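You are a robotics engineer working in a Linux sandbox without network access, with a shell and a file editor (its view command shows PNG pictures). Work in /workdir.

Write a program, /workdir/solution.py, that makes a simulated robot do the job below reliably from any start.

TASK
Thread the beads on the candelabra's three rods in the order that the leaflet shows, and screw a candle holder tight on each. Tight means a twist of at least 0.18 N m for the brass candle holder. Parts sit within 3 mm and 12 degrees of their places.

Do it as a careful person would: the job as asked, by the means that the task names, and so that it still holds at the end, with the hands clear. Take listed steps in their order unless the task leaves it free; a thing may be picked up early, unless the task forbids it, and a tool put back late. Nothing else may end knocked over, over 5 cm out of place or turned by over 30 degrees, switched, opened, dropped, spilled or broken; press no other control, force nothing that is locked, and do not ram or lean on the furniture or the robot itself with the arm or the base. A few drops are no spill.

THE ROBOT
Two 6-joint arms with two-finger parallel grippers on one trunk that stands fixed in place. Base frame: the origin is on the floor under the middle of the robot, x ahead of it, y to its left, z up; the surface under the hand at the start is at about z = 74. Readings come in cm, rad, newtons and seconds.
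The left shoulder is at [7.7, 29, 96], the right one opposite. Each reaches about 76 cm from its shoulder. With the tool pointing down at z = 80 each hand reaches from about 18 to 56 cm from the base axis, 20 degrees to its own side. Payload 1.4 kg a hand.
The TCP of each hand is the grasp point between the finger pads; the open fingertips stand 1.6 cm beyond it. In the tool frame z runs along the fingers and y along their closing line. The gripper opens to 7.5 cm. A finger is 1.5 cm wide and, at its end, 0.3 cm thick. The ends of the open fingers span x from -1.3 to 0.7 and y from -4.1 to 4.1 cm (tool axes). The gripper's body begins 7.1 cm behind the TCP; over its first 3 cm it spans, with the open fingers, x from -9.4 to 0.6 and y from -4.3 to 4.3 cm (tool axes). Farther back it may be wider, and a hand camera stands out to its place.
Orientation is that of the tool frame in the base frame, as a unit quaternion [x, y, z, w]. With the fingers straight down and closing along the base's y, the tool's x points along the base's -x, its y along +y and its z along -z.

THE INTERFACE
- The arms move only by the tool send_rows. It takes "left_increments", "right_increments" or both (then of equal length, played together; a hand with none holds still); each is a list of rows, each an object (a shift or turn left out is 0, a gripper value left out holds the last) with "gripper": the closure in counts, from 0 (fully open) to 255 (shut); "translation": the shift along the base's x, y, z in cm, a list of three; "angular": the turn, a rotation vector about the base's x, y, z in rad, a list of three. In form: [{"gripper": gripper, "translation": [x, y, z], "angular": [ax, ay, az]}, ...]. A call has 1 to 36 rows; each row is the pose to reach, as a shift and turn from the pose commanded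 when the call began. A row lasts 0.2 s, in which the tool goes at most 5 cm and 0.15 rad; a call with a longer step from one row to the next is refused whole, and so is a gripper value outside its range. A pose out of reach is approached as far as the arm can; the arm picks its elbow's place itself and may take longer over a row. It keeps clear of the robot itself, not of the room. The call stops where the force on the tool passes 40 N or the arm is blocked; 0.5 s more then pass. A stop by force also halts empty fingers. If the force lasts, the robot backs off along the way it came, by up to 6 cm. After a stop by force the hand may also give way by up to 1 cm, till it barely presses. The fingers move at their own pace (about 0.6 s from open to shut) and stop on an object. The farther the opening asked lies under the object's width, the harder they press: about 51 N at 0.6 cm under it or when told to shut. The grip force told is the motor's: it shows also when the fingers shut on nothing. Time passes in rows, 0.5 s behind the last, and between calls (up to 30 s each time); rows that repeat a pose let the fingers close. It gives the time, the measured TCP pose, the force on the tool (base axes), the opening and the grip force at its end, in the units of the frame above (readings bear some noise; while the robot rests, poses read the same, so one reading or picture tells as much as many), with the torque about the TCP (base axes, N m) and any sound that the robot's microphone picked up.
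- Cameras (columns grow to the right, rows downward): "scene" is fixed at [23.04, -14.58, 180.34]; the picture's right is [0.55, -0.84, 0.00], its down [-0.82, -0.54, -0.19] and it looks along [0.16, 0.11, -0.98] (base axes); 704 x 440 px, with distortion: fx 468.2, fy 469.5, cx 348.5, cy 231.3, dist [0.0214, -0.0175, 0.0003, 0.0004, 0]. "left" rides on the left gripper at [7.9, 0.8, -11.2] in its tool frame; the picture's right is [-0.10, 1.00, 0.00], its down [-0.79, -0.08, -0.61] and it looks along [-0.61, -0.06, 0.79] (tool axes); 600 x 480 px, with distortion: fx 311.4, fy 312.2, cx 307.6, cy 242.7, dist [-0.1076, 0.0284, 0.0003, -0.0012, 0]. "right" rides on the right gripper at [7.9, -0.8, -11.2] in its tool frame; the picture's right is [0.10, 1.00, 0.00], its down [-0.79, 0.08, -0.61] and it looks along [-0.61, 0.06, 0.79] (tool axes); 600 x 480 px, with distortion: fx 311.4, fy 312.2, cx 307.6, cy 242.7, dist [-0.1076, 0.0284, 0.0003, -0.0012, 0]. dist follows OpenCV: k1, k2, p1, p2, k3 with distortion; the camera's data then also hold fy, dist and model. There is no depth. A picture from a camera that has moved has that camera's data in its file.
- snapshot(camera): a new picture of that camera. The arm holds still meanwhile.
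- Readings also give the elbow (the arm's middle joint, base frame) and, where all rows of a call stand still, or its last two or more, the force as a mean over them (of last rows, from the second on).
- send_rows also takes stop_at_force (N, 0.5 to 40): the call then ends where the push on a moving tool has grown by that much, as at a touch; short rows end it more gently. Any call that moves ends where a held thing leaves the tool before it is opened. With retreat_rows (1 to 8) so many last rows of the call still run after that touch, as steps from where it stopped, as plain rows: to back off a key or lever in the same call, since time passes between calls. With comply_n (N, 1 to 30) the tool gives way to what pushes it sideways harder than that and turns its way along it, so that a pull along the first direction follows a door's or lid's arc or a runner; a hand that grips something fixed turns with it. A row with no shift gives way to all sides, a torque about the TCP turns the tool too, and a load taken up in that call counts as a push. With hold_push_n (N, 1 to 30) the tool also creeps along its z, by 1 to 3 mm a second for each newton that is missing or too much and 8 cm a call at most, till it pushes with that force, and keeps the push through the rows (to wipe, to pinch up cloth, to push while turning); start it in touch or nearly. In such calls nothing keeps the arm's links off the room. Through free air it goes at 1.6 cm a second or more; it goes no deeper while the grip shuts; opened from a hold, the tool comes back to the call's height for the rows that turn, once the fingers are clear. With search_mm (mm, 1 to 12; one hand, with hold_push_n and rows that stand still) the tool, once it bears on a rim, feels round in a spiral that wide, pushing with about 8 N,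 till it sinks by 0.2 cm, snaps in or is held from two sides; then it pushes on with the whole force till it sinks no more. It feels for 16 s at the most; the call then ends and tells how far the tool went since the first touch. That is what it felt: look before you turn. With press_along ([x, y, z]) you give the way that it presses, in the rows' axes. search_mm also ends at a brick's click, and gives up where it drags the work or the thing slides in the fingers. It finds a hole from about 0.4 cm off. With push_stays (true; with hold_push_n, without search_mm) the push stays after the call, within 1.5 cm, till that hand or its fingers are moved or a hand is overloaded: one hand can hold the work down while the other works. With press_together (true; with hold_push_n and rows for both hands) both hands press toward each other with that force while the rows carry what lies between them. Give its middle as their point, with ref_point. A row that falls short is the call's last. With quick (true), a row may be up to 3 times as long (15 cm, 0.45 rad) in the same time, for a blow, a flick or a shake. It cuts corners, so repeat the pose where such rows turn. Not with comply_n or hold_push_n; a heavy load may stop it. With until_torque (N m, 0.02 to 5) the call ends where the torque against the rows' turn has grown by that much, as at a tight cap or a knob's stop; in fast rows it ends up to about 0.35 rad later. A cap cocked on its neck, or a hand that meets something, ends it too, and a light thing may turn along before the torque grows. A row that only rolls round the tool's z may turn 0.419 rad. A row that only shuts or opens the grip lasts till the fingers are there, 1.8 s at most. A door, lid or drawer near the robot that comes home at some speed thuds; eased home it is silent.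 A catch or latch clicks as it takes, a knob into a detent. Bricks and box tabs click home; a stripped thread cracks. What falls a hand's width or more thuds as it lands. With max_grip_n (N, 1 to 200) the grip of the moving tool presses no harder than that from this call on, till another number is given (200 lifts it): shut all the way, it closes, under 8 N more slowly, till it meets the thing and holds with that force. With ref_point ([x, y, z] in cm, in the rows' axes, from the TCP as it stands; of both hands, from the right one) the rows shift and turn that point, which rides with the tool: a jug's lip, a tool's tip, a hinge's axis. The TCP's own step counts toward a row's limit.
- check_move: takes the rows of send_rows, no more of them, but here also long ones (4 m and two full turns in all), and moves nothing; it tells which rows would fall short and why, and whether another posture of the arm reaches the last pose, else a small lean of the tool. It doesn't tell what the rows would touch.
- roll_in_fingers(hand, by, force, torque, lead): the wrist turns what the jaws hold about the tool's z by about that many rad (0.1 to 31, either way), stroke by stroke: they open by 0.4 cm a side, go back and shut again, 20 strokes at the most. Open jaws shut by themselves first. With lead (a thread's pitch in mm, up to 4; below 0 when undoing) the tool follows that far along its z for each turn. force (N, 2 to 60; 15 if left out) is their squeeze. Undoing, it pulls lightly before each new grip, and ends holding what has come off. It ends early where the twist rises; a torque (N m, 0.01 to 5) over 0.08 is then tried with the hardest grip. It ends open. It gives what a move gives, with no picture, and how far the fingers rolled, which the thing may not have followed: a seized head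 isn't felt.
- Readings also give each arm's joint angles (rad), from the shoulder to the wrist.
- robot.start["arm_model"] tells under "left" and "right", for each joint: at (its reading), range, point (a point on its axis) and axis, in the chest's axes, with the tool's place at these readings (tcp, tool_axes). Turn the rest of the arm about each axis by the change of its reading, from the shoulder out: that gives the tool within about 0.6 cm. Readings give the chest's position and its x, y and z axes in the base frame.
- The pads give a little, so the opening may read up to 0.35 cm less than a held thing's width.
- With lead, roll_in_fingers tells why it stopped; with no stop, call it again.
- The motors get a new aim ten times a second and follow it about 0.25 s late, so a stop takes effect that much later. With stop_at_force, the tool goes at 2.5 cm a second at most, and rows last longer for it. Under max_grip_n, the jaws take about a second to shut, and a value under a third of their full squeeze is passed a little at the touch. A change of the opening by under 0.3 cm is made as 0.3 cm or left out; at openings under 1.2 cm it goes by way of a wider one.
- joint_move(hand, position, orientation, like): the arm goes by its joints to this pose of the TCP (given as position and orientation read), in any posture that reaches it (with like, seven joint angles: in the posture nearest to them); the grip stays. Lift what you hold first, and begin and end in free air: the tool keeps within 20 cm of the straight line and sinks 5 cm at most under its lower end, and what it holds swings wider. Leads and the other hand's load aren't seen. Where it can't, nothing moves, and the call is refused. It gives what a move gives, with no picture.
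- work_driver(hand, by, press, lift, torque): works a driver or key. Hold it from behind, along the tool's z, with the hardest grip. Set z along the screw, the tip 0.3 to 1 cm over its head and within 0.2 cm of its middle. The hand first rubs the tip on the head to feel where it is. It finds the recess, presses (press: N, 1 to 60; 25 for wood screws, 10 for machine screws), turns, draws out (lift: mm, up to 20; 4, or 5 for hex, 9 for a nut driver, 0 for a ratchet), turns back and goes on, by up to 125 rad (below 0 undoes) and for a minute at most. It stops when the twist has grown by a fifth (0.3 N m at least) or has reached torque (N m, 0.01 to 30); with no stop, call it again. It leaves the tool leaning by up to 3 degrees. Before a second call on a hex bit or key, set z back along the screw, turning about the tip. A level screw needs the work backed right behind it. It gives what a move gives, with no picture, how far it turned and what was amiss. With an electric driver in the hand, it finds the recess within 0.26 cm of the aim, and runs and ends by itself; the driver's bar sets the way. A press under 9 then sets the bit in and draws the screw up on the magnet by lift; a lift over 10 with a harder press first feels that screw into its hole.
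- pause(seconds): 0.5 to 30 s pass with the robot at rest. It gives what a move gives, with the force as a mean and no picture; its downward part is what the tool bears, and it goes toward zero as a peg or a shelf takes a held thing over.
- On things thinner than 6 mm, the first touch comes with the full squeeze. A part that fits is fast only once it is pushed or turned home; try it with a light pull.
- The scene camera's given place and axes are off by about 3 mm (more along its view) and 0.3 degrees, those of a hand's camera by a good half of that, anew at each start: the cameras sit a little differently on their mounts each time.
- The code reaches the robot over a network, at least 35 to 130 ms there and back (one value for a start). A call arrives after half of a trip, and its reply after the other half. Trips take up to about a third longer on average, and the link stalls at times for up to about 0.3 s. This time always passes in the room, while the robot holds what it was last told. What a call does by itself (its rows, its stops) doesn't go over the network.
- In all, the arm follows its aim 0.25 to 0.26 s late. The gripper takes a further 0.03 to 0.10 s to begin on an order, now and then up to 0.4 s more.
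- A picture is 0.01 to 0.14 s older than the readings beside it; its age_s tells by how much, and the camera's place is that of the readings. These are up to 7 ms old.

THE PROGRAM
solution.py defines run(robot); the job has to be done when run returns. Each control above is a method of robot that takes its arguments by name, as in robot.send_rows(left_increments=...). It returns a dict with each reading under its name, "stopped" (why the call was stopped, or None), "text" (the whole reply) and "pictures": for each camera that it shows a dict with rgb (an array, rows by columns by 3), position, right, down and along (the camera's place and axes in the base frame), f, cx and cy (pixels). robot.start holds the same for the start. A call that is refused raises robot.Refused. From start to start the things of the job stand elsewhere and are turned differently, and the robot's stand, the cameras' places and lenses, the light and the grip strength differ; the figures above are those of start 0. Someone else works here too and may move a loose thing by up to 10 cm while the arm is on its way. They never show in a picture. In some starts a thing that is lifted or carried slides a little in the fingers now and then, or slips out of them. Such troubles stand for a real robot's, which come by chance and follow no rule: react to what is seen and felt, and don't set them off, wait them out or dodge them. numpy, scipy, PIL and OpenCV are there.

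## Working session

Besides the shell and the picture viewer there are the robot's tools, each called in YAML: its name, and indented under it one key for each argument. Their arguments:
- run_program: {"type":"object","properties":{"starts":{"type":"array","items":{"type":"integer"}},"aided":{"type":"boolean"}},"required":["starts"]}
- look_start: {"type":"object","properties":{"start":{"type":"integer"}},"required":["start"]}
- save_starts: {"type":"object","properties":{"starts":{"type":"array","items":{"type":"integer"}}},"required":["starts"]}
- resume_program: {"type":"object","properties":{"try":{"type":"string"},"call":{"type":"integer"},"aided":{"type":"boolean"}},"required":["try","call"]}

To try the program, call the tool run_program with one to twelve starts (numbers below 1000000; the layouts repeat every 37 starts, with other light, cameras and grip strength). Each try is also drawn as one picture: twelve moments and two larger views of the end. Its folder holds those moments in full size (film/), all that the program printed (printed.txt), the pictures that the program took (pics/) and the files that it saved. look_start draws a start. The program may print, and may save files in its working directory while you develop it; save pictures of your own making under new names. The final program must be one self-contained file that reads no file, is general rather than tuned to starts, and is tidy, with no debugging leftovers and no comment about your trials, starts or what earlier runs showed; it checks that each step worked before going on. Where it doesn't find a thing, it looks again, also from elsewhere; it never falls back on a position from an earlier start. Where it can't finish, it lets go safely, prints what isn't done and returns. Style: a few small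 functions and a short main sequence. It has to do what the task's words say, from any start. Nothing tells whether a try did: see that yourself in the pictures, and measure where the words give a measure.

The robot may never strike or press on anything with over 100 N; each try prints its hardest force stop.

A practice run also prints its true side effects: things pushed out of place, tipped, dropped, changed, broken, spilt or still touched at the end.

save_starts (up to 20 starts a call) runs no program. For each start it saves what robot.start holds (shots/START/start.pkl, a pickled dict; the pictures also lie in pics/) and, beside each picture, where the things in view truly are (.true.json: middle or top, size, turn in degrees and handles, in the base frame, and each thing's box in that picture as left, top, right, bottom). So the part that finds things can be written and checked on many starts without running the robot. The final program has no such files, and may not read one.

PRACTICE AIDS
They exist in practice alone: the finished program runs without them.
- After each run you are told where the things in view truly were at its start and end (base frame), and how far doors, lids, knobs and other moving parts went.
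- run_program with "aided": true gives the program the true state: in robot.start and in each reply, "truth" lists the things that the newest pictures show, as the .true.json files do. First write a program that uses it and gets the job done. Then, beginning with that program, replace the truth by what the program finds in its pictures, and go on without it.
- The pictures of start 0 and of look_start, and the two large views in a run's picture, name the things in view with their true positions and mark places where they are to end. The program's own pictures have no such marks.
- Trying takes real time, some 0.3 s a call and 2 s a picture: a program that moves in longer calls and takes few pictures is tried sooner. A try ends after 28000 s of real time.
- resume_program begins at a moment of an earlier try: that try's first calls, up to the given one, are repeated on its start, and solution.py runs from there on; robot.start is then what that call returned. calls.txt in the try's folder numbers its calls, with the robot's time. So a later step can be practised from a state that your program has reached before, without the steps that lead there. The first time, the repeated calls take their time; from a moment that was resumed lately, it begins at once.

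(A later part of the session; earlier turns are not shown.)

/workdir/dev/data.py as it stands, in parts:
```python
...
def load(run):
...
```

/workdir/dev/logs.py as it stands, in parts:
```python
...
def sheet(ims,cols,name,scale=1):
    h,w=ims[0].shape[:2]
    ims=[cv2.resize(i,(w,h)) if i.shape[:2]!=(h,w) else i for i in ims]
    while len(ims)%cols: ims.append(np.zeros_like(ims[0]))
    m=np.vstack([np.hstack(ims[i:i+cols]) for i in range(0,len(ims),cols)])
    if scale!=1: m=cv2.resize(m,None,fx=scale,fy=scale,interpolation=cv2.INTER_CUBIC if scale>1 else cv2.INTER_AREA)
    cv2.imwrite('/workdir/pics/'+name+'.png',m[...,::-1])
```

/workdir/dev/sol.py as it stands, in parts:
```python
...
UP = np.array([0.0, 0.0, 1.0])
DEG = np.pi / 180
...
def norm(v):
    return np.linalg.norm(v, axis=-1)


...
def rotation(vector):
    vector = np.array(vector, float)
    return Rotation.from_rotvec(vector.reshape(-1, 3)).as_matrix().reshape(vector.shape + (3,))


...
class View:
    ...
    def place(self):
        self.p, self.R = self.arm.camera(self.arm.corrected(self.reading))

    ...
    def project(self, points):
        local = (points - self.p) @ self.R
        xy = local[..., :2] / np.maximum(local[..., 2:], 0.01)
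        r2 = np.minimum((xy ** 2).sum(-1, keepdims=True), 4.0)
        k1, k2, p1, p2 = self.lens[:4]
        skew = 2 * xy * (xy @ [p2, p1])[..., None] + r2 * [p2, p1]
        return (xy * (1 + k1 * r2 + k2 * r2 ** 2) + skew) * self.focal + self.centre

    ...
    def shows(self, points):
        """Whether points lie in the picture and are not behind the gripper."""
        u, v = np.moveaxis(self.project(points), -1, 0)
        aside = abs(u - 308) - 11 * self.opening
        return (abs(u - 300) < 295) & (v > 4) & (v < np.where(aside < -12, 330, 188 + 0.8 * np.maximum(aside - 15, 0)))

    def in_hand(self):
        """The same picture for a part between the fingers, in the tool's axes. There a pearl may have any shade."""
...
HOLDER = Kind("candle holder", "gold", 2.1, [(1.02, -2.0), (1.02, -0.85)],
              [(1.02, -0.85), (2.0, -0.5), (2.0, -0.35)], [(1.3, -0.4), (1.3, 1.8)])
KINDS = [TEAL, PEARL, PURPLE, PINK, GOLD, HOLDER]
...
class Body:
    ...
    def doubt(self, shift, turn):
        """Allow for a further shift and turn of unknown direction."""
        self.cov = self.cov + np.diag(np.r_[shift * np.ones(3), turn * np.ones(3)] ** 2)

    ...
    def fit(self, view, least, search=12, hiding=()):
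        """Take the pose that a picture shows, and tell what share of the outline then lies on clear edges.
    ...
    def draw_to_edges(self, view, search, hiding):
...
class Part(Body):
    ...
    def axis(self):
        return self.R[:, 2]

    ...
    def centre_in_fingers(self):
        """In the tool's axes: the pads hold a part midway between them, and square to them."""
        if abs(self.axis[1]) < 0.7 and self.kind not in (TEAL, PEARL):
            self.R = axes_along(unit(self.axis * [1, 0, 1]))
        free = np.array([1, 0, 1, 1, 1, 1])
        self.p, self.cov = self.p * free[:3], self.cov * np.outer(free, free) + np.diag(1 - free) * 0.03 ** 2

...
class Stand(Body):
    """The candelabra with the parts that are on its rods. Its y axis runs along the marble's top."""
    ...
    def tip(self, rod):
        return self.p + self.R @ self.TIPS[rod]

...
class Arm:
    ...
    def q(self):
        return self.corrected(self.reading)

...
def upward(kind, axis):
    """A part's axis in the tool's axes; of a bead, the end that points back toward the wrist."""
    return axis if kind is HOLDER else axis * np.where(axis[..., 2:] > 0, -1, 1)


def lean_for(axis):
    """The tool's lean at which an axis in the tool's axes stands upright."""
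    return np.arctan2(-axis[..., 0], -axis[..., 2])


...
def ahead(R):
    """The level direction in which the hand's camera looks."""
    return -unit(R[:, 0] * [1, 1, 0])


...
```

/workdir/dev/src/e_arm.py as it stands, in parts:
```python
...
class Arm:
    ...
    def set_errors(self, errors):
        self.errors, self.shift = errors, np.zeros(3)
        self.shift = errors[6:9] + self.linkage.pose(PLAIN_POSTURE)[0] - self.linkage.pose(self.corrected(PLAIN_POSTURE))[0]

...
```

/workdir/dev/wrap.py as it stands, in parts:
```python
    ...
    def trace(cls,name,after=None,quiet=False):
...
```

```bash
cd /workdir/dev && cat > t33.py <<'EOF'
from data import *
np.set_printoptions(precision=2,suppress=True,linewidth=220,sign=' ',floatmode='fixed')
def prep(run):
    arms,V,L=load(run); d='/workdir/runs/'+run; S=pickle.load(open(sorted(glob.glob(d+'/state_*'))[0],'rb'))
    for a,e,w in zip(arms.values(),S['E'],S['W']): a.set_errors(e); a.wood=w
    for v in V: v.place()
    return {v.n:v for v in V},L,pickle.load(open(d+'/fits.pkl','rb'))
def free(v,f):
    out=[]
    for t in (-4,4):
        ax=f['R'][:,2]; y=np.array([0,1.,0]) if f['hand'] else f['pose'][1][:,1]
        p=Part(HOLDER,f['p'],rotation(y*t*DEG)@ax)
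        for k in range(3):
            p.cov=np.diag(np.square([.3]*3+[.15]*3)); r=p.draw_to_edges(v.in_hand() if f['hand'] else v,4,())
        a=p.axis if f['hand'] else p.axis@f['pose'][1]
        out.append(lean_for(a)/DEG)
    return np.array(out),r
if __name__=='__main__':
    run,a,b=sys.argv[1],int(sys.argv[2]),int(sys.argv[3]); V,L,F=prep(run)
    for f in F:
        if a<=f['n']<=b and f['name']=='cand':
            p,R=f['pose']; ax=f['R'][:,2] if f['hand'] else f['R'][:,2]@R
            s=[x for x in F if x['n']<=f['n'] and x['name']=='stand'][-1]
            o,r=free(V[f['n']],f)
            print(f['n'],'held' if f['hand'] else 'free','tool lean %.1f'%(lean_for(UP@R)/DEG),'vs stand %.1f'%(lean_for(s['R'][:,2]@R)/DEG),'est %.1f'%(lean_for(ax)/DEG),'free fit',o,'%.2f'%r)
EOF
python3 t33.py 032_start67 685 850; echo; python3 t33.py 032_start43 890 965
```

```text
686 free tool lean 32.4 vs stand 32.5 est 32.6 free fit [ 33.77  33.78] 0.88
688 free tool lean 32.9 vs stand 33.0 est 33.8 free fit [ 34.80  34.79] 0.92
692 free tool lean 32.6 vs stand 32.7 est 34.1 free fit [ 35.04  35.06] 0.78
698 held tool lean 31.6 vs stand 31.7 est 34.1 free fit [ 30.07  34.76] 0.79
700 held tool lean 26.9 vs stand 26.5 est 32.9 free fit [ 30.11  35.57] 0.75
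702 held tool lean 33.4 vs stand 33.0 est 32.0 free fit [ 30.01  29.75] 0.75
707 held tool lean 34.3 vs stand 33.8 est 31.5 free fit [ 30.66  30.71] 0.80
709 held tool lean 34.1 vs stand 33.6 est 31.1 free fit [ 30.57  30.48] 0.79
719 held tool lean 34.3 vs stand 33.8 est 30.1 free fit [ 28.88  28.89] 0.83
724 held tool lean 33.7 vs stand 33.1 est 29.6 free fit [ 28.52  28.66] 0.76
727 held tool lean 34.1 vs stand 33.5 est 29.2 free fit [ 28.47  28.15] 0.81
737 held tool lean 34.5 vs stand 33.9 est 28.4 free fit [ 27.03  26.99] 0.76
744 free tool lean 37.4 vs stand 37.1 est 37.4 free fit [ 34.83  39.65] 0.31
746 free tool lean 42.0 vs stand 41.8 est 42.0 free fit [ 34.95  39.46] 0.32
748 free tool lean 30.7 vs stand 30.4 est 30.7 free fit [ 22.39  23.81] 0.28
750 free tool lean 30.9 vs stand 30.6 est 30.9 free fit [ 25.24  24.94] 0.28
752 free tool lean 35.4 vs stand 35.0 est 35.4 free fit [ 28.69  30.51] 0.37
754 free tool lean 28.7 vs stand 28.4 est 28.7 free fit [ 17.64  20.84] 0.30
806 free tool lean 22.5 vs stand 22.2 est 22.6 free fit [ 23.51  23.51] 0.97
808 free tool lean 22.7 vs stand 22.5 est 23.3 free fit [ 24.03  24.11] 0.94
811 free tool lean 22.5 vs stand 22.3 est 23.4 free fit [ 24.19  24.19] 0.89
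814 held tool lean 21.6 vs stand 21.3 est 23.9 free fit [ 20.27  24.74] 0.69
816 held tool lean 21.9 vs stand 21.4 est 23.8 free fit [ 20.94  21.18] 0.76
818 held tool lean 23.3 vs stand 22.9 est 23.2 free fit [ 20.99  20.82] 0.83
822 held tool lean 23.4 vs stand 22.9 est 22.2 free fit [ 20.70  20.69] 0.83
831 held tool lean 24.1 vs stand 23.7 est 22.5 free fit [ 22.85  22.96] 0.86
838 free tool lean 27.4 vs stand 27.2 est 27.5 free fit [ 27.11  25.98] 0.94
840 free tool lean 32.2 vs stand 32.0 est 31.8 free fit [ 27.49  34.10] 0.73
842 free tool lean 33.2 vs stand 33.0 est 32.3 free fit [ 31.18  36.06] 0.79
846 free tool lean 32.3 vs stand 32.1 est 31.2 free fit [ 31.11  31.11] 0.91

898 free tool lean 42.9 vs stand 42.4 est 43.2 free fit [ 44.60  44.67] 0.84
900 free tool lean 42.4 vs stand 42.0 est 43.7 free fit [ 45.95  46.12] 0.75
904 free tool lean 42.8 vs stand 42.3 est 44.9 free fit [ 45.76  45.73] 0.78
909 held tool lean 41.7 vs stand 41.3 est 45.2 free fit [ 41.17  46.01] 0.86
911 held tool lean 39.3 vs stand 38.4 est 44.0 free fit [ 41.35  41.83] 0.87
913 held tool lean 44.5 vs stand 43.5 est 43.0 free fit [ 41.63  41.64] 0.92
917 held tool lean 45.5 vs stand 44.3 est 42.4 free fit [ 41.56  41.64] 0.90
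921 held tool lean 45.2 vs stand 44.1 est 42.1 free fit [ 41.71  41.62] 0.92
930 held tool lean 45.6 vs stand 45.0 est 41.4 free fit [ 39.80  39.66] 0.84
935 held tool lean 44.6 vs stand 43.8 est 40.6 free fit [ 39.29  39.61] 0.85
938 held tool lean 45.3 vs stand 44.5 est 40.4 free fit [ 39.79  39.84] 0.82
947 held tool lean 45.6 vs stand 45.1 est 42.2 free fit [ 45.17  45.13] 0.92
954 free tool lean 43.9 vs stand 43.7 est 42.7 free fit [ 42.02  42.19] 0.86
956 free tool lean 37.6 vs stand 37.4 est 37.3 free fit [ 35.03  34.98] 0.85
958 free tool lean 37.6 vs stand 37.4 est 36.8 free fit [ 36.14  36.00] 0.89
962 free tool lean 37.4 vs stand 37.2 est 36.4 free fit [ 36.63  36.59] 0.90
```

```bash
cd /workdir/dev && grep -n "^HOLDER" -A3 sol.py && cat > t34.py <<'EOF'
from t33 import *
def freefit(v,f):
    p=Part(HOLDER,f['p'],rotation(np.array([0,1.,0])*-1*DEG)@f['R'][:,2])
    for k in range(3):
        p.cov=np.diag(np.square([.3]*3+[.15]*3)); p.centre_in_fingers(); r=p.draw_to_edges(v.in_hand(),4,())
    return p
rows=[]
for pat in sys.argv[2:]:
  for d in sorted(glob.glob('/workdir/runs/%s*'%pat)):
    run=os.path.basename(d)
    try: V,L,F=prep(run)
    except Exception as e: print(run,e); continue
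    lines=[l.split() for l in open(d+'/trace.txt')]; inh=False
    for i,w in enumerate(lines):
        if len(w)<2: continue
        if w[1]=='start_holder': inh=True; rod=int(w[3]); k=0
        if w[1] in('is_on','thread','put_down'): inh=False
        if w[1]=='grip': gn=int(w[0])
        if w[1]=='feel_down' and inh:
            n=int(w[0]); k+=1
            H=[x for x in F if x['hand'] and x['name']=='cand']; b=[x for x in H if x['n']<n][-1]; a=[x for x in H if x['n']==n]
            if not a: continue
            g=[x for x in F if not x['hand'] and x['name']=='cand' and x['n']<gn][-1]
            res=None
            for u in lines[i+1:]:
                if u[1]=='feel_down': res='again'; break
                if u[1]=='is_on': res=u[2]; break
            rise=next((float(' '.join(u[2:]).split(']')[0].strip('[').split()[2]) for u in lines[i+1:i+5] if u[1]=='pull'),np.nan)
            row=dict(run=run,n=n,rod=rod,arm=b['arm'],k=k,res=res,rise=rise,felt=float(w[2]),grip=lean_for(UP@g['pose'][1])/DEG)
            for key,f in(('b',b),('a',a[0])):
                s=[x for x in F if x['n']==f['n'] and x['name']=='stand'][-1]; p,R=f['pose']; part=freefit(V[f['n']],f)
                st=Stand(); st.p,st.R=s['p'],s['R']; A=np.array([ahead(R),np.cross(UP,ahead(R)),UP])
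                row[key]=dict(tool=lean_for(s['R'][:,2]@R)/DEG,up=lean_for(UP@R)/DEG,free=lean_for(part.axis)/DEG,est=lean_for(f['R'][:,2])/DEG,foot=A@(p+R@(part.p+HOLDER.bottom*part.axis)-st.tip(rod)),footest=A@(p+R@(f['p']+HOLDER.bottom*f['R'][:,2])-st.tip(rod)),mid=A@(p+R@f['p']+HOLDER.bottom*UP-st.tip(rod)))
            rows.append(row)
pickle.dump(rows,open(sys.argv[1],'wb'))
EOF
(python3 t34.py h1.pkl 032 024 & python3 t34.py h2.pkl 025 028; wait); cat > t35.py <<'EOF'
import pickle,numpy as np,sys
np.set_printoptions(precision=2,suppress=True,linewidth=220,sign=' ',floatmode='fixed')
R=sum((pickle.load(open(f,'rb')) for f in sys.argv[1:]),[])
print(len(R))
def vec(r): return np.r_[r['b']['free']-r['grip'],r['b']['free']-r['b']['tool'],r['a']['free']-r['a']['tool'],r['b']['foot'],r['a']['foot'],r['b']['footest'],r['a']['footest'],r['felt']]
ok=[r for r in R if r['res']=='True']
X=np.array([vec(r) for r in ok]); print('n',len(ok)); print('cols: free-grip, tilt before, tilt after, foot before, foot after, est before, est after, felt')
for p in(0,5,25,50,75,95,100): print('%3d'%p,np.percentile(X,p,axis=0))
for r in R:
    if r['res']!='True' or r['k']>1 or vec(r)[2]<-3.5: print(r['run'],r['n'],r['arm'][0],r['rod'],r['k'],r['res'][:3],'%.2f'%r['rise'],'%.0f'%r['b']['tool'],vec(r)[[0,1,2,3,4,5,6,7,8,15]])
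EOF
python3 t35.py h1.pkl h2.pkl
```

```text
376:HOLDER = Kind("candle holder", "gold", 2.1, [(1.02, -2.0), (1.02, -0.85)],
377-              [(1.02, -0.85), (2.0, -0.5), (2.0, -0.35)], [(1.3, -0.4), (1.3, 1.8)])
378-KINDS = [TEAL, PEARL, PURPLE, PINK, GOLD, HOLDER]
379-LEFT, MIDDLE, RIGHT = range(3)
160
n 135
cols: free-grip, tilt before, tilt after, foot before, foot after, est before, est after, felt
  0 [-4.71 -4.67 -6.36 -0.05 -0.14  0.12 -0.05 -0.15 -0.82 -0.07 -0.14  0.13  0.02 -0.16 -0.82  0.27]
  5 [-2.36 -3.78 -3.15  0.05 -0.10  0.29  0.09 -0.08 -0.58 -0.01 -0.09  0.31  0.09 -0.08 -0.57  0.36]
 25 [-1.62 -2.92 -1.04  0.19 -0.03  0.38  0.19 -0.03 -0.50  0.15 -0.03  0.40  0.20 -0.03 -0.51  0.47]
 50 [-1.13 -2.09 -0.69  0.28  0.01  0.45  0.24  0.00 -0.46  0.23  0.02  0.45  0.26  0.00 -0.46  0.49]
 75 [-0.66 -0.64 -0.16  0.35  0.07  0.53  0.30  0.03 -0.39  0.29  0.07  0.53  0.33  0.03 -0.41  0.51]
 95 [ 2.94  1.23  0.45  0.47  0.11  0.60  0.40  0.07 -0.30  0.35  0.12  0.61  0.41  0.07 -0.29  0.59]
100 [ 4.13  3.16  1.46  0.53  0.15  0.79  0.45  0.09 -0.25  0.49  0.15  0.79  0.52  0.11 -0.23  0.83]
032_start43 930 l 0 1 aga 1.14 44 [-1.01 -2.35 -5.03  0.43 -0.01  0.41  0.25 -0.03 -0.25  0.46]
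032_start43 947 l 0 2 Tru 0.20 45 [-2.89 -4.67  0.02  0.20 -0.04  0.36  0.21  0.01 -0.37  0.44]
032_start43 1296 r 1 2 aga 0.66 44 [-1.03 -2.70 -4.84  0.21 -0.02  0.57  0.20  0.02 -0.31  0.33]
032_start43 1331 r 1 4 Tru 0.13 44 [-1.54 -3.26 -0.12  0.37  0.09  0.57  0.14  0.04 -0.39  0.40]
032_start45 738 l 0 1 Tru 0.31 34 [-2.78 -4.31 -6.36  0.45  0.04  0.32  0.27 -0.04 -0.30  0.58]
032_start49 910 r 2 2 Tru 0.18 39 [-1.24 -2.56 -0.16  0.04  0.12  0.48  0.22 -0.02 -0.37  0.49]
032_start67 719 l 0 1 aga 0.71 34 [-2.14 -3.17 -5.03  0.40  0.11  0.45  0.36 -0.06 -0.33  0.46]
032_start67 737 l 0 2 Fal 0.30 34 [-4.08 -4.98 -7.23  0.24  0.11  0.48  0.34 -0.03 -0.28  0.40]
024_start10 945 l 1 1 Tru nan 28 [-2.01 -2.80 -4.67  0.29 -0.02  0.49  0.42 -0.05 -0.29  0.42]
024_start13 948 l 1 1 aga nan 40 [-0.55  1.71  0.18  0.20 -0.01  0.55  0.32 -0.03 -0.21  0.33]
024_start13 965 l 1 2 aga nan 40 [-2.42 -0.16  0.17  0.46  0.00  0.46  0.34 -0.04 -0.25  0.38]
024_start13 990 l 1 3 Tru nan 40 [-3.03 -0.78  0.08 -0.05 -0.11  0.43  0.35 -0.06 -0.25  0.33]
024_start17 914 l 1 1 aga nan 46 [-0.41  0.90  0.59  0.21 -0.04  0.53  0.13 -0.01 -0.19  0.34]
024_start17 947 l 1 3 aga nan 47 [-2.98 -2.37 -0.33  0.02  0.02  0.59  0.18 -0.00 -0.21  0.33]
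024_start17 963 l 1 4 aga nan 47 [-2.21 -1.49 -0.41  0.22  0.13  0.73  0.21 -0.01 -0.20  0.33]
024_start17 1014 l 1 1 aga nan 44 [-2.14  1.16  0.76  0.13 -0.03  0.54  0.12 -0.03 -0.21  0.30]
024_start17 1114 l 1 1 aga nan 44 [-4.04 -0.57 -0.05  0.20  0.05  0.51  0.17 -0.02 -0.22  0.33]
024_start17 1144 l 1 3 Tru nan 44 [-4.71 -0.96 -0.25  0.10 -0.00  0.54  0.21 -0.00 -0.25  0.34]
024_start21 991 r 2 3 Tru nan 34 [ 2.46  1.03  0.13 -0.05  0.11  0.43  0.10  0.04 -0.29  0.42]
024_start21 1141 l 1 2 Tru nan 33 [-1.14 -1.75 -0.06  0.52  0.03  0.55  0.31  0.02 -0.27  0.33]
024_start26 994 r 1 2 Tru nan 41 [-1.18 -0.15 -0.25  0.39  0.01  0.43  0.44 -0.01 -0.39  0.47]
024_start28 926 r 2 3 Tru nan 45 [-1.04 -3.62 -0.76  0.32  0.12  0.54  0.22  0.07 -0.50  0.42]
024_start28 1168 l 1 4 aga nan 49 [-0.49 -1.72 -0.08  0.35 -0.08  0.55  0.24 -0.02 -0.19  0.35]
024_start28 1218 l 1 1 aga nan 47 [-0.21  0.83  0.43  0.16  0.09  0.58  0.19 -0.00 -0.20  0.32]
025_start12 744 l 0 2 aga nan 40 [-1.10 -3.26 -3.63  0.62 -0.01  0.56  0.41 -0.06 -0.17  0.30]
025_start12 762 l 0 3 Tru nan 40 [-0.82 -2.84 -4.94  0.05 -0.07  0.45  0.42 -0.08 -0.34  0.44]
025_start30 838 r 2 1 Fal nan 44 [-0.36 -2.27 -2.58  0.37  0.03  0.50  0.34 -0.08 -0.26  0.34]
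025_start30 1168 l 1 1 Tru nan 40 [-0.66 -3.36 -4.49  0.23  0.07  0.36  0.41  0.01 -0.31  0.34]
025_start31 913 r 2 1 Fal nan 40 [-1.13 -3.21 -3.76  0.28 -0.03  0.45  0.27 -0.07 -0.28  0.42]
025_start34 798 l 0 3 Tru nan 34 [-2.93 -4.02 -6.34  0.10 -0.12  0.40  0.28 -0.08 -0.27  0.27]
025_start34 1107 r 1 3 Tru nan 46 [-1.06 -4.22 -0.71  0.26  0.08  0.56  0.04 -0.03 -0.32  0.30]
025_start35 938 r 2 3 Tru nan 24 [-1.40 -2.70 -0.93 -0.00  0.02  0.52  0.17  0.01 -0.42  0.49]
025_start5 1009 l 1 3 Tru nan 40 [-0.31 -2.76 -0.56  0.17 -0.02  0.32  0.18 -0.01 -0.56  0.48]
028_start125 1017 l 1 1 aga 0.67 35 [-1.11 -3.78 -4.38  0.44 -0.04  0.50  0.49  0.10 -0.51  0.48]
028_start125 1062 l 1 1 aga 0.90 35 [-1.87 -4.42 -4.76  0.39  0.08  0.50  0.58  0.15 -0.51  0.49]
028_start125 1193 l 1 1 aga 0.90 54 [-0.93 -1.93 -2.83  0.31 -0.03  0.33  0.59  0.12 -0.39  0.31]
028_start125 1255 l 1 2 Tru 0.26 40 [-1.19 -4.09 -1.25  0.12 -0.04  0.33 -0.05 -0.03 -0.39  0.48]
028_start129 946 l 0 2 aga 1.00 53 [ 2.49  1.66 -4.47 -0.16  0.08  0.47  0.27  0.02 -0.25  0.35]
028_start30 794 r 2 2 aga 0.86 45 [-0.31 -2.30 -2.70  0.06 -0.04  0.53  0.10 -0.01 -0.26  0.40]
028_start30 894 l 1 1 aga 0.97 40 [-1.48 -3.67 -4.65  0.42 -0.02  0.59  0.23  0.03 -0.29  0.34]
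028_start30 941 l 1 1 aga 1.45 46 [-1.13 -4.62 -5.64  0.49 -0.09  0.38  0.62  0.11 -0.52  0.49]
028_start40 925 r 1 2 Tru 0.22 45 [ 3.80  1.52 -0.39 -0.00  0.07  0.41  0.28  0.01 -0.48  0.40]
028_start54 774 l 0 2 Tru 0.09 23 [-2.23 -2.75 -1.12  0.07 -0.07  0.48  0.13  0.00 -0.44  0.51]
028_start55 1095 r 1 2 Tru 0.37 52 [ 0.08  0.58  0.47  0.06  0.04  0.55  0.07  0.03 -0.30  0.38]
028_start58 848 l 0 2 Tru 0.07 29 [-1.31 -2.75 -0.99  0.19 -0.05  0.47  0.21  0.03 -0.39  0.42]
028_start58 955 r 1 2 aga nan 44 [-0.14 -1.88 -0.20  0.12  0.13  0.38  0.07  0.02 -0.50  0.48]
028_start58 1083 l 1 1 aga 0.76 35 [-2.08 -4.70 -4.64  0.21  0.04  0.42  0.38 -0.13 -0.47  0.45]
```

```bash
cd /workdir/dev && cat > t36.py <<'EOF'
from data import *
import collections
np.set_printoptions(precision=1,suppress=True,linewidth=220)
D=collections.defaultdict(list)
for d in sorted(glob.glob('/workdir/runs/032_*')+glob.glob('/workdir/runs/028_*')+glob.glob('/workdir/runs/025_*')):
    F=pickle.load(open(d+'/fits.pkl','rb')); inh=False
    for l in open(d+'/trace.txt'):
        w=l.split()
        if len(w)<2: continue
        if w[1] in('thread','start_holder'): inh=True; k=0
        if w[1] in('is_on','put_down'): inh=False
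        if w[1]=='feel_down' and inh:
            k+=1; n=int(w[0]); b=[x for x in F if x['hand'] and x['n']<n][-1]; kind=next(q for q in KINDS if q.name[:4]==b['name'])
            t=(lean_for(upward(kind,b['R'][:,2]))-lean_for(UP@b['pose'][1]))/DEG
            D[b['name'],min(k,2),float(w[2])>(0.27 if kind is HOLDER else .68)].append(t)
for k in sorted(D): print(k,len(D[k]),np.percentile(D[k],[0,10,50,90,100]))
EOF
python3 t36.py; grep -n "class Sightings" -A125 sol.py | sed -n '60,125p'
```

```text
('cand', 1, False) 15 [-2.7 -2.6 -1.7  0.4  0.7]
('cand', 1, True) 96 [-3.2 -2.7 -1.6  0.5  1.6]
('cand', 2, False) 6 [-4.6 -4.2 -2.6  0.7  0.8]
('cand', 2, True) 18 [-5.  -4.6 -2.7  0.8  1.3]
('gold', 1, False) 4 [-0.8 -0.7  0.2  2.   2.4]
('gold', 1, True) 136 [-1.5 -0.9 -0.2  0.8  2.5]
('gold', 2, False) 4 [-0.3  0.8  3.7  4.1  4.2]
('gold', 2, True) 5 [-1.  -0.8  1.1  3.7  3.7]
('pear', 1, False) 1 [-0.2 -0.2 -0.2 -0.2 -0.2]
('pear', 1, True) 140 [-0.4 -0.1  0.3  0.9  1.4]
('pear', 2, False) 5 [-1.8 -1.6 -1.  -0.6 -0.4]
('pink', 1, False) 7 [-0.6 -0.6  0.5  1.1  1.2]
('pink', 1, True) 98 [-2.4 -1.7 -1.   0.2  1.2]
('pink', 2, False) 1 [-0.3 -0.3 -0.3 -0.3 -0.3]
('pink', 2, True) 7 [-1.4 -1.1  0.5  1.6  2.1]
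('purp', 1, True) 105 [-1.4 -0.4  0.   0.6  1.8]
('teal', 1, False) 2 [-0.1 -0.   0.4  0.9  1. ]
('teal', 1, True) 103 [-0.8 -0.3  0.1  0.7  1.2]
('teal', 2, False) 1 [-0.4 -0.4 -0.4 -0.4 -0.4]
('teal', 2, True) 2 [-0.7 -0.6 -0.1  0.4  0.5]
489-
490-def calibrate(arms, seen, slacks, board=None):
491-    """Fit the arms' errors so that the rays to each bead meet, at the height at which it lies."""
492-    usual, spread = np.tile(USUAL_ERRORS, 2)
493-    errors = np.concatenate([arm.errors for arm in arms])
494-    readings = np.array([view.reading for view in seen.views])[seen.view]
495-    owner = np.array([arms.index(view.arm) for view in seen.views])[seen.view]
496-    tips = [fingertips([view for view in seen.views if view.arm is arm]) for arm in arms]
497-
498-    def misses(x, rows, group, heights, leeway, noise):
499-        eyes, rays = np.zeros((2, len(rows), 3))
500-        for i, arm in enumerate(arms):
501-            arm.set_errors(x.reshape(2, -1)[i])
502-            own = owner[rows] == i
503-            eyes[own], axes = arm.camera(arm.corrected(readings[rows[own]]))
504-            rays[own] = apply(axes, seen.line[rows[own]])
505-        points = meeting_points(eyes, rays, group)
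506-        r = np.r_[(unit(points[group] - eyes) - rays).ravel() / noise, (points[:, 2] - heights) / leeway,
507-                  np.ravel([arm.tip_lines() - seen_at for arm, seen_at in zip(arms, tips)]) / 0.001]
508-        return np.r_[np.sign(r) * np.sqrt(2 * np.log1p(r ** 2 / 2)), (x - usual) / spread]
509-
510-    for slack in slacks:
511-        found = [(group, place) for group, place in seen.groups(slack, 3)
512-                 if seen.kind_of(group) not in (PEARL, HOLDER) and abs(place[2] - 76) < 2 + 20 * slack]
513-        if len(found) < 6:
514-            raise Trouble("saw too few beads to calibrate the arms")
515-        groups, points = zip(*found)
516-        heights = np.array([seen.kind_of(g).top for g in groups]) + (board.level(np.array(points)) if board else MAT - 0.2)
517-        terms = (np.concatenate(groups), np.repeat(np.arange(len(groups)), [len(g) for g in groups]),
518-                 heights, 0.1 if board else 0.6, max(slack / 5, 0.0025))
519-        errors = least_squares(misses, errors, x_scale=spread, max_nfev=12, args=terms).x
520-        misses(errors, *terms)
521-        for view in seen.views:
522-            view.place()
523-
524-
525-# ---------------------------------------------------------------- fitting outlines to pictures
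526-
527-class Outline:
528-    """The rim of a convex piece as a camera sees it."""
529-
530-    def __init__(self, view, points, colour):
531-        self.eye, self.colour = view.p, colour
532-        self.axes = axes_along(unit(points.mean(0) - view.p))
533-        hull = cv2.convexHull(np.float32(self.flat(points)), returnPoints=False)[:, 0]
534-        corners = points[np.r_[hull, hull[0]]]
535-        self.corners = self.flat(corners)
536-        lengths = np.r_[0, np.cumsum(norm(np.diff(self.corners, axis=0)))]
537-        stations = np.arange(1, lengths[-1], 2.5)
538-        self.points, ahead = (np.transpose([np.interp(s, lengths, c) for c in corners.T]) for s in (stations, stations + 0.5))
539-        self.normals = unit(view.project(ahead) - view.project(self.points)) @ [[0, -1], [1, 0]]
540-
541-    def flat(self, points):
542-        local = (points - self.eye) @ self.axes
543-        return 310 * local[:, :2] / np.maximum(local[:, 2:], 0.01)
544-
545-    def covers(self, points, margin=2.0):
546-        normals = unit(np.diff(self.corners, axis=0)) @ [[0, -1], [1, 0]]
547-        return (self.flat(points) @ normals.T - (self.corners[:-1] * normals).sum(1)).max(1) < margin
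548-
549-
550-def edge_profiles(view, colour, pixels, normals, reach):
551-    """In half-pixel steps along each normal: the picture's slope, and its clearness as that colour's rim."""
552-    places = pixels[:, None] + np.arange(-reach - 2.5, reach + 2.6, 0.5)[:, None] * normals[:, None]
553-    slope = norm(gaussian_filter1d(sample(view.rgb, places), 1.4, axis=1, order=1))[:, 5:-5] / np.exp(view.arm.wood[1])
554-    like = sample(view.like(colour), places) / 255
```

```bash
cd /workdir/dev && sed -n 384,488p sol.py; cat > t37.py <<'EOF'
from t33 import *
V,L,F=prep('032_start67'); views=[v for n,v in V.items() if 1102<n<=1152]
P=np.array([56.3,11,77.3]); ims=[]
for v in views:
    if v.shows(P):
        u=v.project(P); im=cv2.imread(v.file)[...,::-1]; s=norm(v.p-P)/10
        M=np.array([[-s,0,u[0]*s+130],[0,-s,u[1]*s+130]]); im=cv2.warpAffine(im,M,(260,260),flags=cv2.INTER_CUBIC); cv2.putText(im,str(v.n),(2,18),0,.6,(0,255,255),1); ims.append(im)
sheet(ims,5,'crop')
EOF
python3 t37.py
```

```text
STEPS = [(kind, rod) for kind, rods in LEAFLET for rod in rods]
TABLE, MAT, MARBLE = 74.0, 75.1, 77.1
COMPASS = about(2, np.linspace(0, 2 * np.pi, 16, endpoint=False))[:, :, 0]
AXES = np.vstack([about(2, np.linspace(0, 2 * np.pi, int(50 * np.sin(tilt)) + 1, endpoint=False)) @ about(1, tilt) @ UP
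                  for tilt in np.linspace(0, np.pi, 25)])  # directions all round, the upright one first


def patches(like):
    mask = cv2.morphologyEx(np.uint8(like > 127), cv2.MORPH_CLOSE, np.ones((3, 3)))
    found = cv2.findContours(cv2.morphologyEx(mask, cv2.MORPH_OPEN, np.ones((3, 3))), cv2.RETR_EXTERNAL, cv2.CHAIN_APPROX_NONE)[0]
    return [rim[:, 0] for rim in found if 15 < cv2.contourArea(rim) < 20000 and (rim > 1).all() and (rim < [598, 401]).all()]


def halves(rim):
    """The two ends of a patch, which may be two parts that touch."""
    spokes = rim - rim.mean(0)
    along = spokes @ np.linalg.eigh(spokes.T @ spokes)[1][:, 1]
    return rim[along < 0], rim[along >= 0]


def readings_of(view, colour, rim):
    """What part a patch may be: kind, direction in the camera's axes, angular radius and reach all round."""
    hull = cv2.convexHull(rim)[:, 0]
    if not 25 < cv2.contourArea(hull) < cv2.contourArea(rim) / 0.6:
        return []
    lines = view.sight_lines(hull + 0.5 * unit(hull - hull.mean(0)))
    axes = axes_along(unit(lines.mean(0)))
    flat = np.float32((lines @ axes)[:, :2] / (lines @ axes)[:, 2:])
    m, (_, sides, _) = cv2.moments(1000 * flat), cv2.minAreaRect(flat)
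    middle = np.array([m["m10"], m["m01"]]) / m["m00"] / 1000
    line, reach = axes @ unit([*middle, 1]), ((flat - middle) @ COMPASS[:, :2].T).max(0)
    radius, drop = np.sqrt(m["m00"] / np.pi) / 1000, -(view.R @ line)[2]
    if drop < 0.1 or max(sides) > 2.1 * min(sides):
        return []
    size = radius * (view.p[2] - MAT - 0.8) / drop
    return [(kind, line, radius, reach) for kind in KINDS if kind.colour == colour and 0.68 < size / kind.size < 1.35]


def blobs(view):
    for colour in sorted({kind.colour for kind in KINDS}):
        for rim in patches(view.like(colour)):
            whole = readings_of(view, colour, rim)
            ends = [] if whole else [readings_of(view, colour, half) for half in halves(rim)]
            yield from whole + sum(ends, []) * all(ends)


class Sightings:
    """The blobs of several pictures, and the things that they belong to."""

    def __init__(self, views):
        self.views = views
        rows = [(i, KINDS.index(kind), *blob) for i, view in enumerate(views) for kind, *blob in blobs(view)]
        if not rows:
            raise Trouble("saw no parts")
        self.view, self.kind, self.line, self.radius, self.reach = map(np.array, zip(*rows))

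    def rays(self):
        eyes, axes = np.array([v.p for v in self.views]), np.array([v.R for v in self.views])
        return eyes[self.view], apply(axes[self.view], self.line)

    def votes(self, height, slack):
        """If each blob in turn shows a part at this height: how well every blob agrees with that."""
        eyes, rays = self.rays()
        places = eyes + rays * ((height - eyes[:, 2]) / rays[:, 2])[:, None]
        distances = cdist(places, eyes)
        cosines = (places @ rays.T - (eyes * rays).sum(1)) / distances
        size = self.radius * distances / np.array([kind.size for kind in KINDS])[self.kind]
        alike = (self.kind[:, None] == self.kind) & (abs(np.log(size)) < 0.3 + 2 * slack)
        return np.float32(np.clip(1 - 2 * (1 - cosines) / slack ** 2, 0, 1) * alike)

    def groups(self, slack, least):
        """Sets of blobs, one from a picture at most, whose rays meet within an angle of slack, and where."""
        eyes, rays = self.rays()
        votes = np.vstack([self.votes(height, slack) for height in np.arange(TABLE + 0.5, MARBLE + 2, 20 * slack)])
        source = np.arange(len(votes)) % len(rays)
        groups = []
        while votes.any():
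            best = votes[votes.sum(1).argmax()].copy()
            members = [max(np.flatnonzero(self.view == i), key=best.__getitem__) for i in np.unique(self.view[best > 0])]
            votes[:, members] = votes[np.isin(source, members)] = 0
            if len(members) >= least:
                groups.append((np.array(members), meeting_points(eyes[members], rays[members], np.zeros(len(members), int))[0]))
        return groups

    def kind_of(self, group):
        return KINDS[self.kind[group[0]]]

    def shape_match(self, blob, place):
        """For each of the AXES: how well the part's outline fits a blob, and where its middle then is."""
        view, kind = self.views[self.view[blob]], KINDS[self.kind[blob]]
        axes, distance = view.R @ axes_along(self.line[blob]), norm(place - view.p)
        excess = self.reach[blob] * distance - kind.reach(AXES @ axes @ COMPASS.T)
        shift = excess @ COMPASS / 8
        rest = excess - shift @ COMPASS.T - 0.7 * excess.mean(1, keepdims=True)
        return -np.log((rest ** 2).mean(1) + 0.04 ** 2), view.p + (shift + distance * UP) @ axes.T


def meeting_points(eyes, rays, group, height=76.0, pull=1e-6):
    """Where the rays of each group come closest, drawn slightly toward a height."""
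    across = (np.eye(3) - rays[:, :, None] * rays[:, None]) * (rays[:, 2] / (eyes[:, 2] - TABLE))[:, None, None] ** 2
    A, b = np.zeros((group.max() + 1, 3, 3)) + np.diag(pull * UP), np.zeros((group.max() + 1, 3)) + height * pull * UP
    np.add.at(A, group, across)
    np.add.at(b, group, apply(across, eyes))
    return np.linalg.solve(A, b[..., None])[..., 0]
```

View /workdir/pics/crop.png

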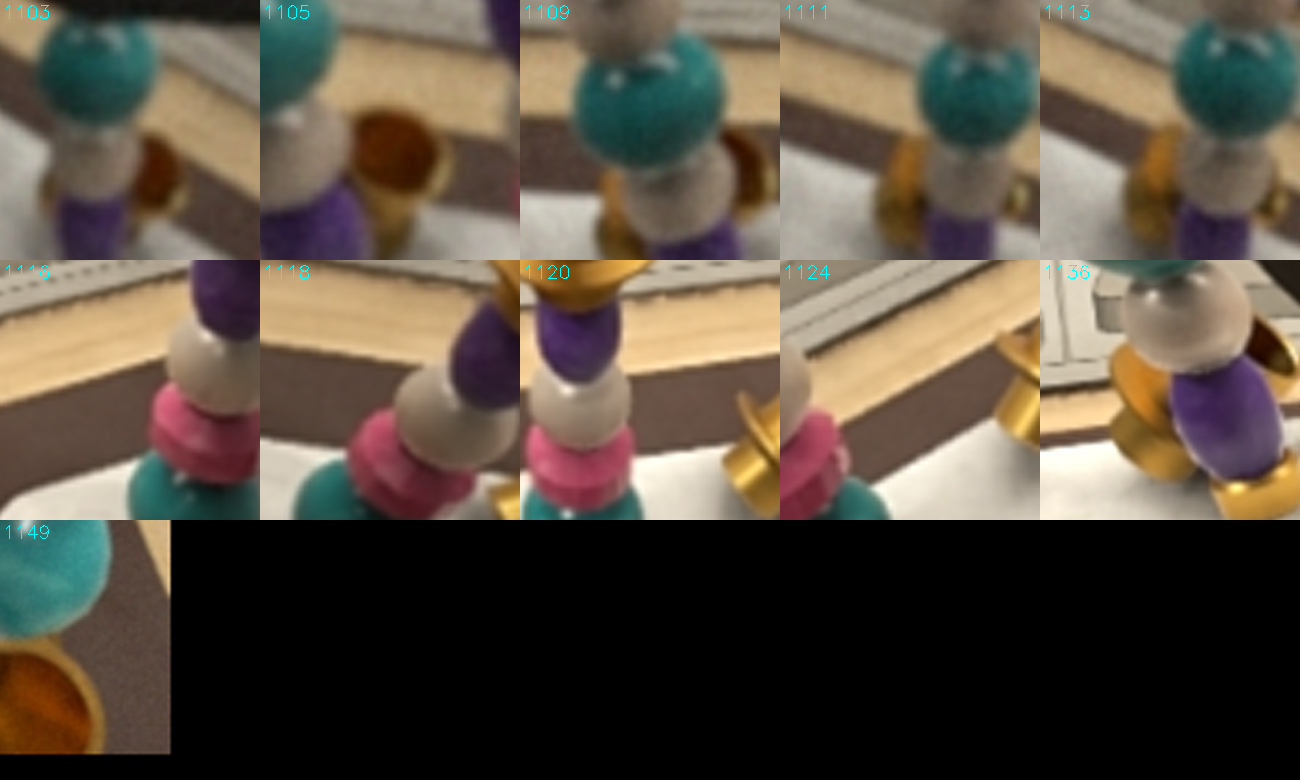

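```bash
cd /workdir/dev && cat > t38.py <<'EOF'
from t33 import *
rows=[]
for pat in sys.argv[2:]:
  for d in sorted(glob.glob('/workdir/runs/%s*'%pat)):
    run=os.path.basename(d); V,L,F=prep(run)
    lines=[l.split() for l in open(d+'/trace.txt')]; held=None; felt=-1
    H={x['n']:x for x in F if x['hand'] and x['name']=='cand'}
    for i,w in enumerate(lines):
        if len(w)<3: continue
        n=int(w[0])-1
        if w[1]=='pick': held=None; up='cand' in w[3] and any(x.endswith(']/0') for x in w); first=True
        if w[1]=='grip': gn=n
        if w[1]=='start_holder': rod=int(w[3]); inh=True
        if w[1] in('put_down','thread'): inh=False
        if w[1]=='feel_down' and inh: felt=n+1; depth=float(w[2])
        if w[1]=='fit' and w[2]=='cand*' and up and n in H:
            f=H[n]; v=V[n]
            if held is None:
                g=[x for x in F if not x['hand'] and x['name']=='cand' and x['n']<gn][-1]; grip=lean_for(UP@g['pose'][1])/DEG
                held=Part(HOLDER,f['p'],UP@g['pose'][1]); held.cov=np.diag(np.square([.35]*3+[.003]*3))
            before=lean_for(held.axis)/DEG
            if n==felt: held.doubt(0,0.05)
            held.doubt(.15,.01); held.centre_in_fingers(); r=held.fit(v.in_hand(),.45,16)
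            if n==felt:
                s=[x for x in F if x['n']==n and x['name']=='stand'][-1]; tool_=lean_for(s['R'][:,2]@f['pose'][1])/DEG
                res=next((('again' if u[1]=='feel_down' else u[2]) for u in lines[i+1:] if u[1] in('feel_down','is_on')),None)
                rise=next((float(' '.join(u[2:]).split(']')[0].strip('[').split()[2]) for u in lines[i+1:i+4] if u[1]=='pull'),np.nan)
                rows.append((run,n,res,rise,first,grip,before-grip,lean_for(held.axis)/DEG-tool_,r)); first=False
pickle.dump(rows,open(sys.argv[1],'wb'))
EOF
(python3 t38.py g1.pkl 032 024 & python3 t38.py g2.pkl 025 028; wait); cat > t39.py <<'EOF'
import pickle,numpy as np,sys
np.set_printoptions(precision=1,suppress=True,linewidth=220)
R=sum((pickle.load(open(f,'rb')) for f in ('g1.pkl','g2.pkl')),[])
print('est-grip at first hover',np.sort([r[6] for r in R if r[4]]))
print('after, caught by pull',np.sort([r[7] for r in R if r[3]<.28]))
print('after, loose by pull',np.sort([r[7] for r in R if r[3]>.28]))
print('after, stayed, no pull',np.sort([r[7] for r in R if r[2]=='True' and np.isnan(r[3])]))
print('after, fell',np.sort([r[7] for r in R if r[2]=='False']))
EOF
python3 t39.py
```

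```text
est-grip at first hover [-2.5 -2.2 -2.  -1.8 -1.7 -1.6 -1.6 -1.6 -1.6 -1.5 -1.5 -1.5 -1.4 -1.4 -1.4 -1.4 -1.4 -1.4 -1.4 -1.4 -1.4 -1.4 -1.3 -1.3 -1.3 -1.3 -1.3 -1.3 -1.3 -1.3 -1.3 -1.3 -1.3 -1.2 -1.2 -1.2 -1.2 -1.2 -1.2 -1.2 -1.2 -1.2 -1.2
 -1.2 -1.2 -1.2 -1.2 -1.1 -1.1 -1.1 -1.1 -1.1 -1.1 -1.1 -1.1 -1.1 -1.1 -1.1 -1.1 -1.1 -1.1 -1.1 -1.1 -1.1 -1.  -1.  -1.  -1.  -1.  -1.  -1.  -1.  -1.  -1.  -1.  -1.  -1.  -1.  -0.9 -0.9 -0.9 -0.9 -0.9 -0.9 -0.9 -0.9
 -0.9 -0.9 -0.9 -0.9 -0.9 -0.9 -0.9 -0.9 -0.8 -0.8 -0.8 -0.8 -0.8 -0.8 -0.8 -0.7 -0.7 -0.7 -0.7 -0.7 -0.7 -0.7 -0.6 -0.6 -0.6 -0.6 -0.6 -0.6 -0.6 -0.5 -0.5 -0.5 -0.5 -0.5 -0.4 -0.4 -0.4 -0.4 -0.4 -0.4 -0.3 -0.3 -0.3
 -0.2 -0.2 -0.2 -0.2 -0.1 -0.1 -0.1 -0.   0.1  0.1  0.2  0.2  0.2  0.3  2.2  2.4  2.8  3.1]
after, caught by pull [-3.4 -3.4 -3.1 -1.6 -1.6 -1.5 -1.4 -1.3 -1.3 -1.3 -1.3 -1.3 -1.2 -1.2 -1.1 -1.1 -1.1 -1.1 -1.1 -1.1 -1.1 -1.1 -1.  -1.  -1.  -1.  -1.  -1.  -0.9 -0.9 -0.9 -0.9 -0.9 -0.9 -0.9 -0.9 -0.8 -0.8 -0.7 -0.7 -0.7 -0.6 -0.6
 -0.4 -0.4 -0.4 -0.4 -0.4 -0.3 -0.2 -0.2 -0.2 -0.2 -0.2 -0.1 -0.   0.1  0.2  0.3]
after, loose by pull [-6.7 -6.3 -5.4 -5.  -4.9 -4.8 -4.7 -4.6 -4.5 -4.4 -4.2 -3.  -2.7 -0.6 -0.4  0.5  0.6  0.9]
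after, stayed, no pull [-6.2 -5.5 -4.9 -4.3 -4.1 -1.8 -1.4 -1.3 -1.3 -1.3 -1.2 -1.2 -1.2 -1.2 -1.2 -1.2 -1.1 -1.1 -1.1 -1.1 -1.1 -1.1 -1.1 -1.  -1.  -1.  -1.  -1.  -0.9 -0.9 -0.9 -0.9 -0.9 -0.8 -0.7 -0.7 -0.7 -0.7 -0.7 -0.7 -0.7 -0.6 -0.6
 -0.6 -0.5 -0.5 -0.5 -0.4 -0.4 -0.3 -0.3 -0.3 -0.3 -0.3 -0.1 -0.  -0.  -0.  -0.   0.   0.1  0.2  0.2  0.3  0.3  0.3  0.4  0.5  0.5]
after, fell [-6.7 -4.  -2.6]
```

```bash
cd /workdir/dev && python3 - <<'EOF'
import pickle,numpy as np
R=sum((pickle.load(open(f,'rb')) for f in ('g1.pkl','g2.pkl')),[])
for r in R:
    if r[3]>.28 and r[7]>-2 or r[6]>1: print(r[:3],np.round(r[3:],2))
EOF
grep -h "pull\|start_holder" ../runs/028_start125/trace.txt ../runs/028_start129/trace.txt ../runs/028_start55/trace.txt ../runs/028_start92/trace.txt | cut -c1-120
```

```text
('024_start21', 991, 'True') [  nan  1.   32.83  2.38  0.16  0.85]
('024_start9', 1070, 'True') [  nan  1.   32.6   2.84 -0.04  0.78]
('025_start32', 809, 'True') [  nan  1.   32.76  2.24 -1.24  0.82]
('025_start35', 1047, 'True') [  nan  1.   32.51  3.14 -1.07  0.75]
('028_start129', 1074, 'True') [ 0.34  1.   52.63 -0.25  0.54  0.89]
('028_start55', 946, 'True') [ 0.32  1.   47.32  0.06 -0.63  0.93]
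('028_start55', 1095, 'True') [ 0.37  1.   52.57  0.16  0.59  0.85]
('028_start92', 1098, 'True') [ 0.33  1.   47.51 -0.56 -0.4   0.92]
('028_start92', 1238, 'True') [ 0.31  1.   52.61  0.3   0.87  0.9 ]
 875    start_holder l 0 h37/l28 1.57
 890     pull [ 0.06 -0.08  0.19] asked [ 0.94 -0.21  1.41] [0.6, -0.6, -0.4]
 922    start_holder l 2 h22/l34 1.57
 941     pull [0.02 0.01 0.2 ] asked [ 0.92 -0.56  1.9 ] [-7.2, 1.3, -3.3]
1005    start_holder l 1 h29/l34 1.57
1020     pull [ 0.61 -0.44  0.67] asked [ 0.83 -0.41  1.68] [-0.5, 0.4, -2.4]
1052    start_holder l 1 h7/l34 1.31
1065     pull [ 0.46 -0.31  0.9 ] asked [ 0.75 -0.42  1.62] [8.4, -0.8, 1.4]
1098    start_holder l 1 h29/l52 1.57
1179    start_holder l 1 h7/l53 1.31
1196     pull [ 0.55 -0.46  0.9 ] asked [ 0.81 -0.5   2.03] [-0.3, -0.5, -2.1]
1228    start_holder l 1 h-14/l40 1.05
1258     pull [ 0.03 -0.01  0.26] asked [ 0.68 -0.48  1.66] [3.1, -0.7, -1.6]
 916    start_holder l 0 h0/l54 1.05
 949     pull [ 0.53 -0.42  1.  ] asked [ 1.14 -0.72  3.51] [2.4, -0.6, -2.5]
 981    start_holder l 0 h-22/l54 0.52
1058    start_holder r 0 h67/l53 0.79
1077     pull [ 0.12 -0.01  0.34] asked [1.44 0.75 3.9 ] [1.5, 0.5, -3.5]
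 880    start_holder l 0 h7/l53 1.05
 901     pull [ 0.08 -0.15  0.28] asked [ 1.24 -0.73  3.61] [-4.3, 1.2, -3.8]
 930    start_holder r 2 h59/l50 1.57
 949     pull [ 0.11 -0.1   0.32] asked [1.18 0.13 2.68] [4.1, 1.8, -2.0]
 983    start_holder r 1 h59/l53 1.31
1064    start_holder r 1 h37/l52 0.79
1098     pull [ 0.1  -0.06  0.37] asked [1.24 0.41 3.33] [5.5, 3.0, -1.7]
1034    start_holder l 0 h7/l53 1.05
1054     pull [ 0.08 -0.1   0.26] asked [ 1.25 -0.74  3.63] [-16.5, 6.7, -6.7]
1086    start_holder r 2 h59/l49 1.57
1101     pull [0.05 0.   0.33] asked [1.19 0.14 2.67] [4.3, 1.0, -4.8]
1132    start_holder r 1 h59/l53 1.31
1216    start_holder r 1 h37/l52 0.79
1241     pull [0.07 0.01 0.31] asked [1.23 0.39 3.3 ] [-7.7, -5.5, -4.5]
```

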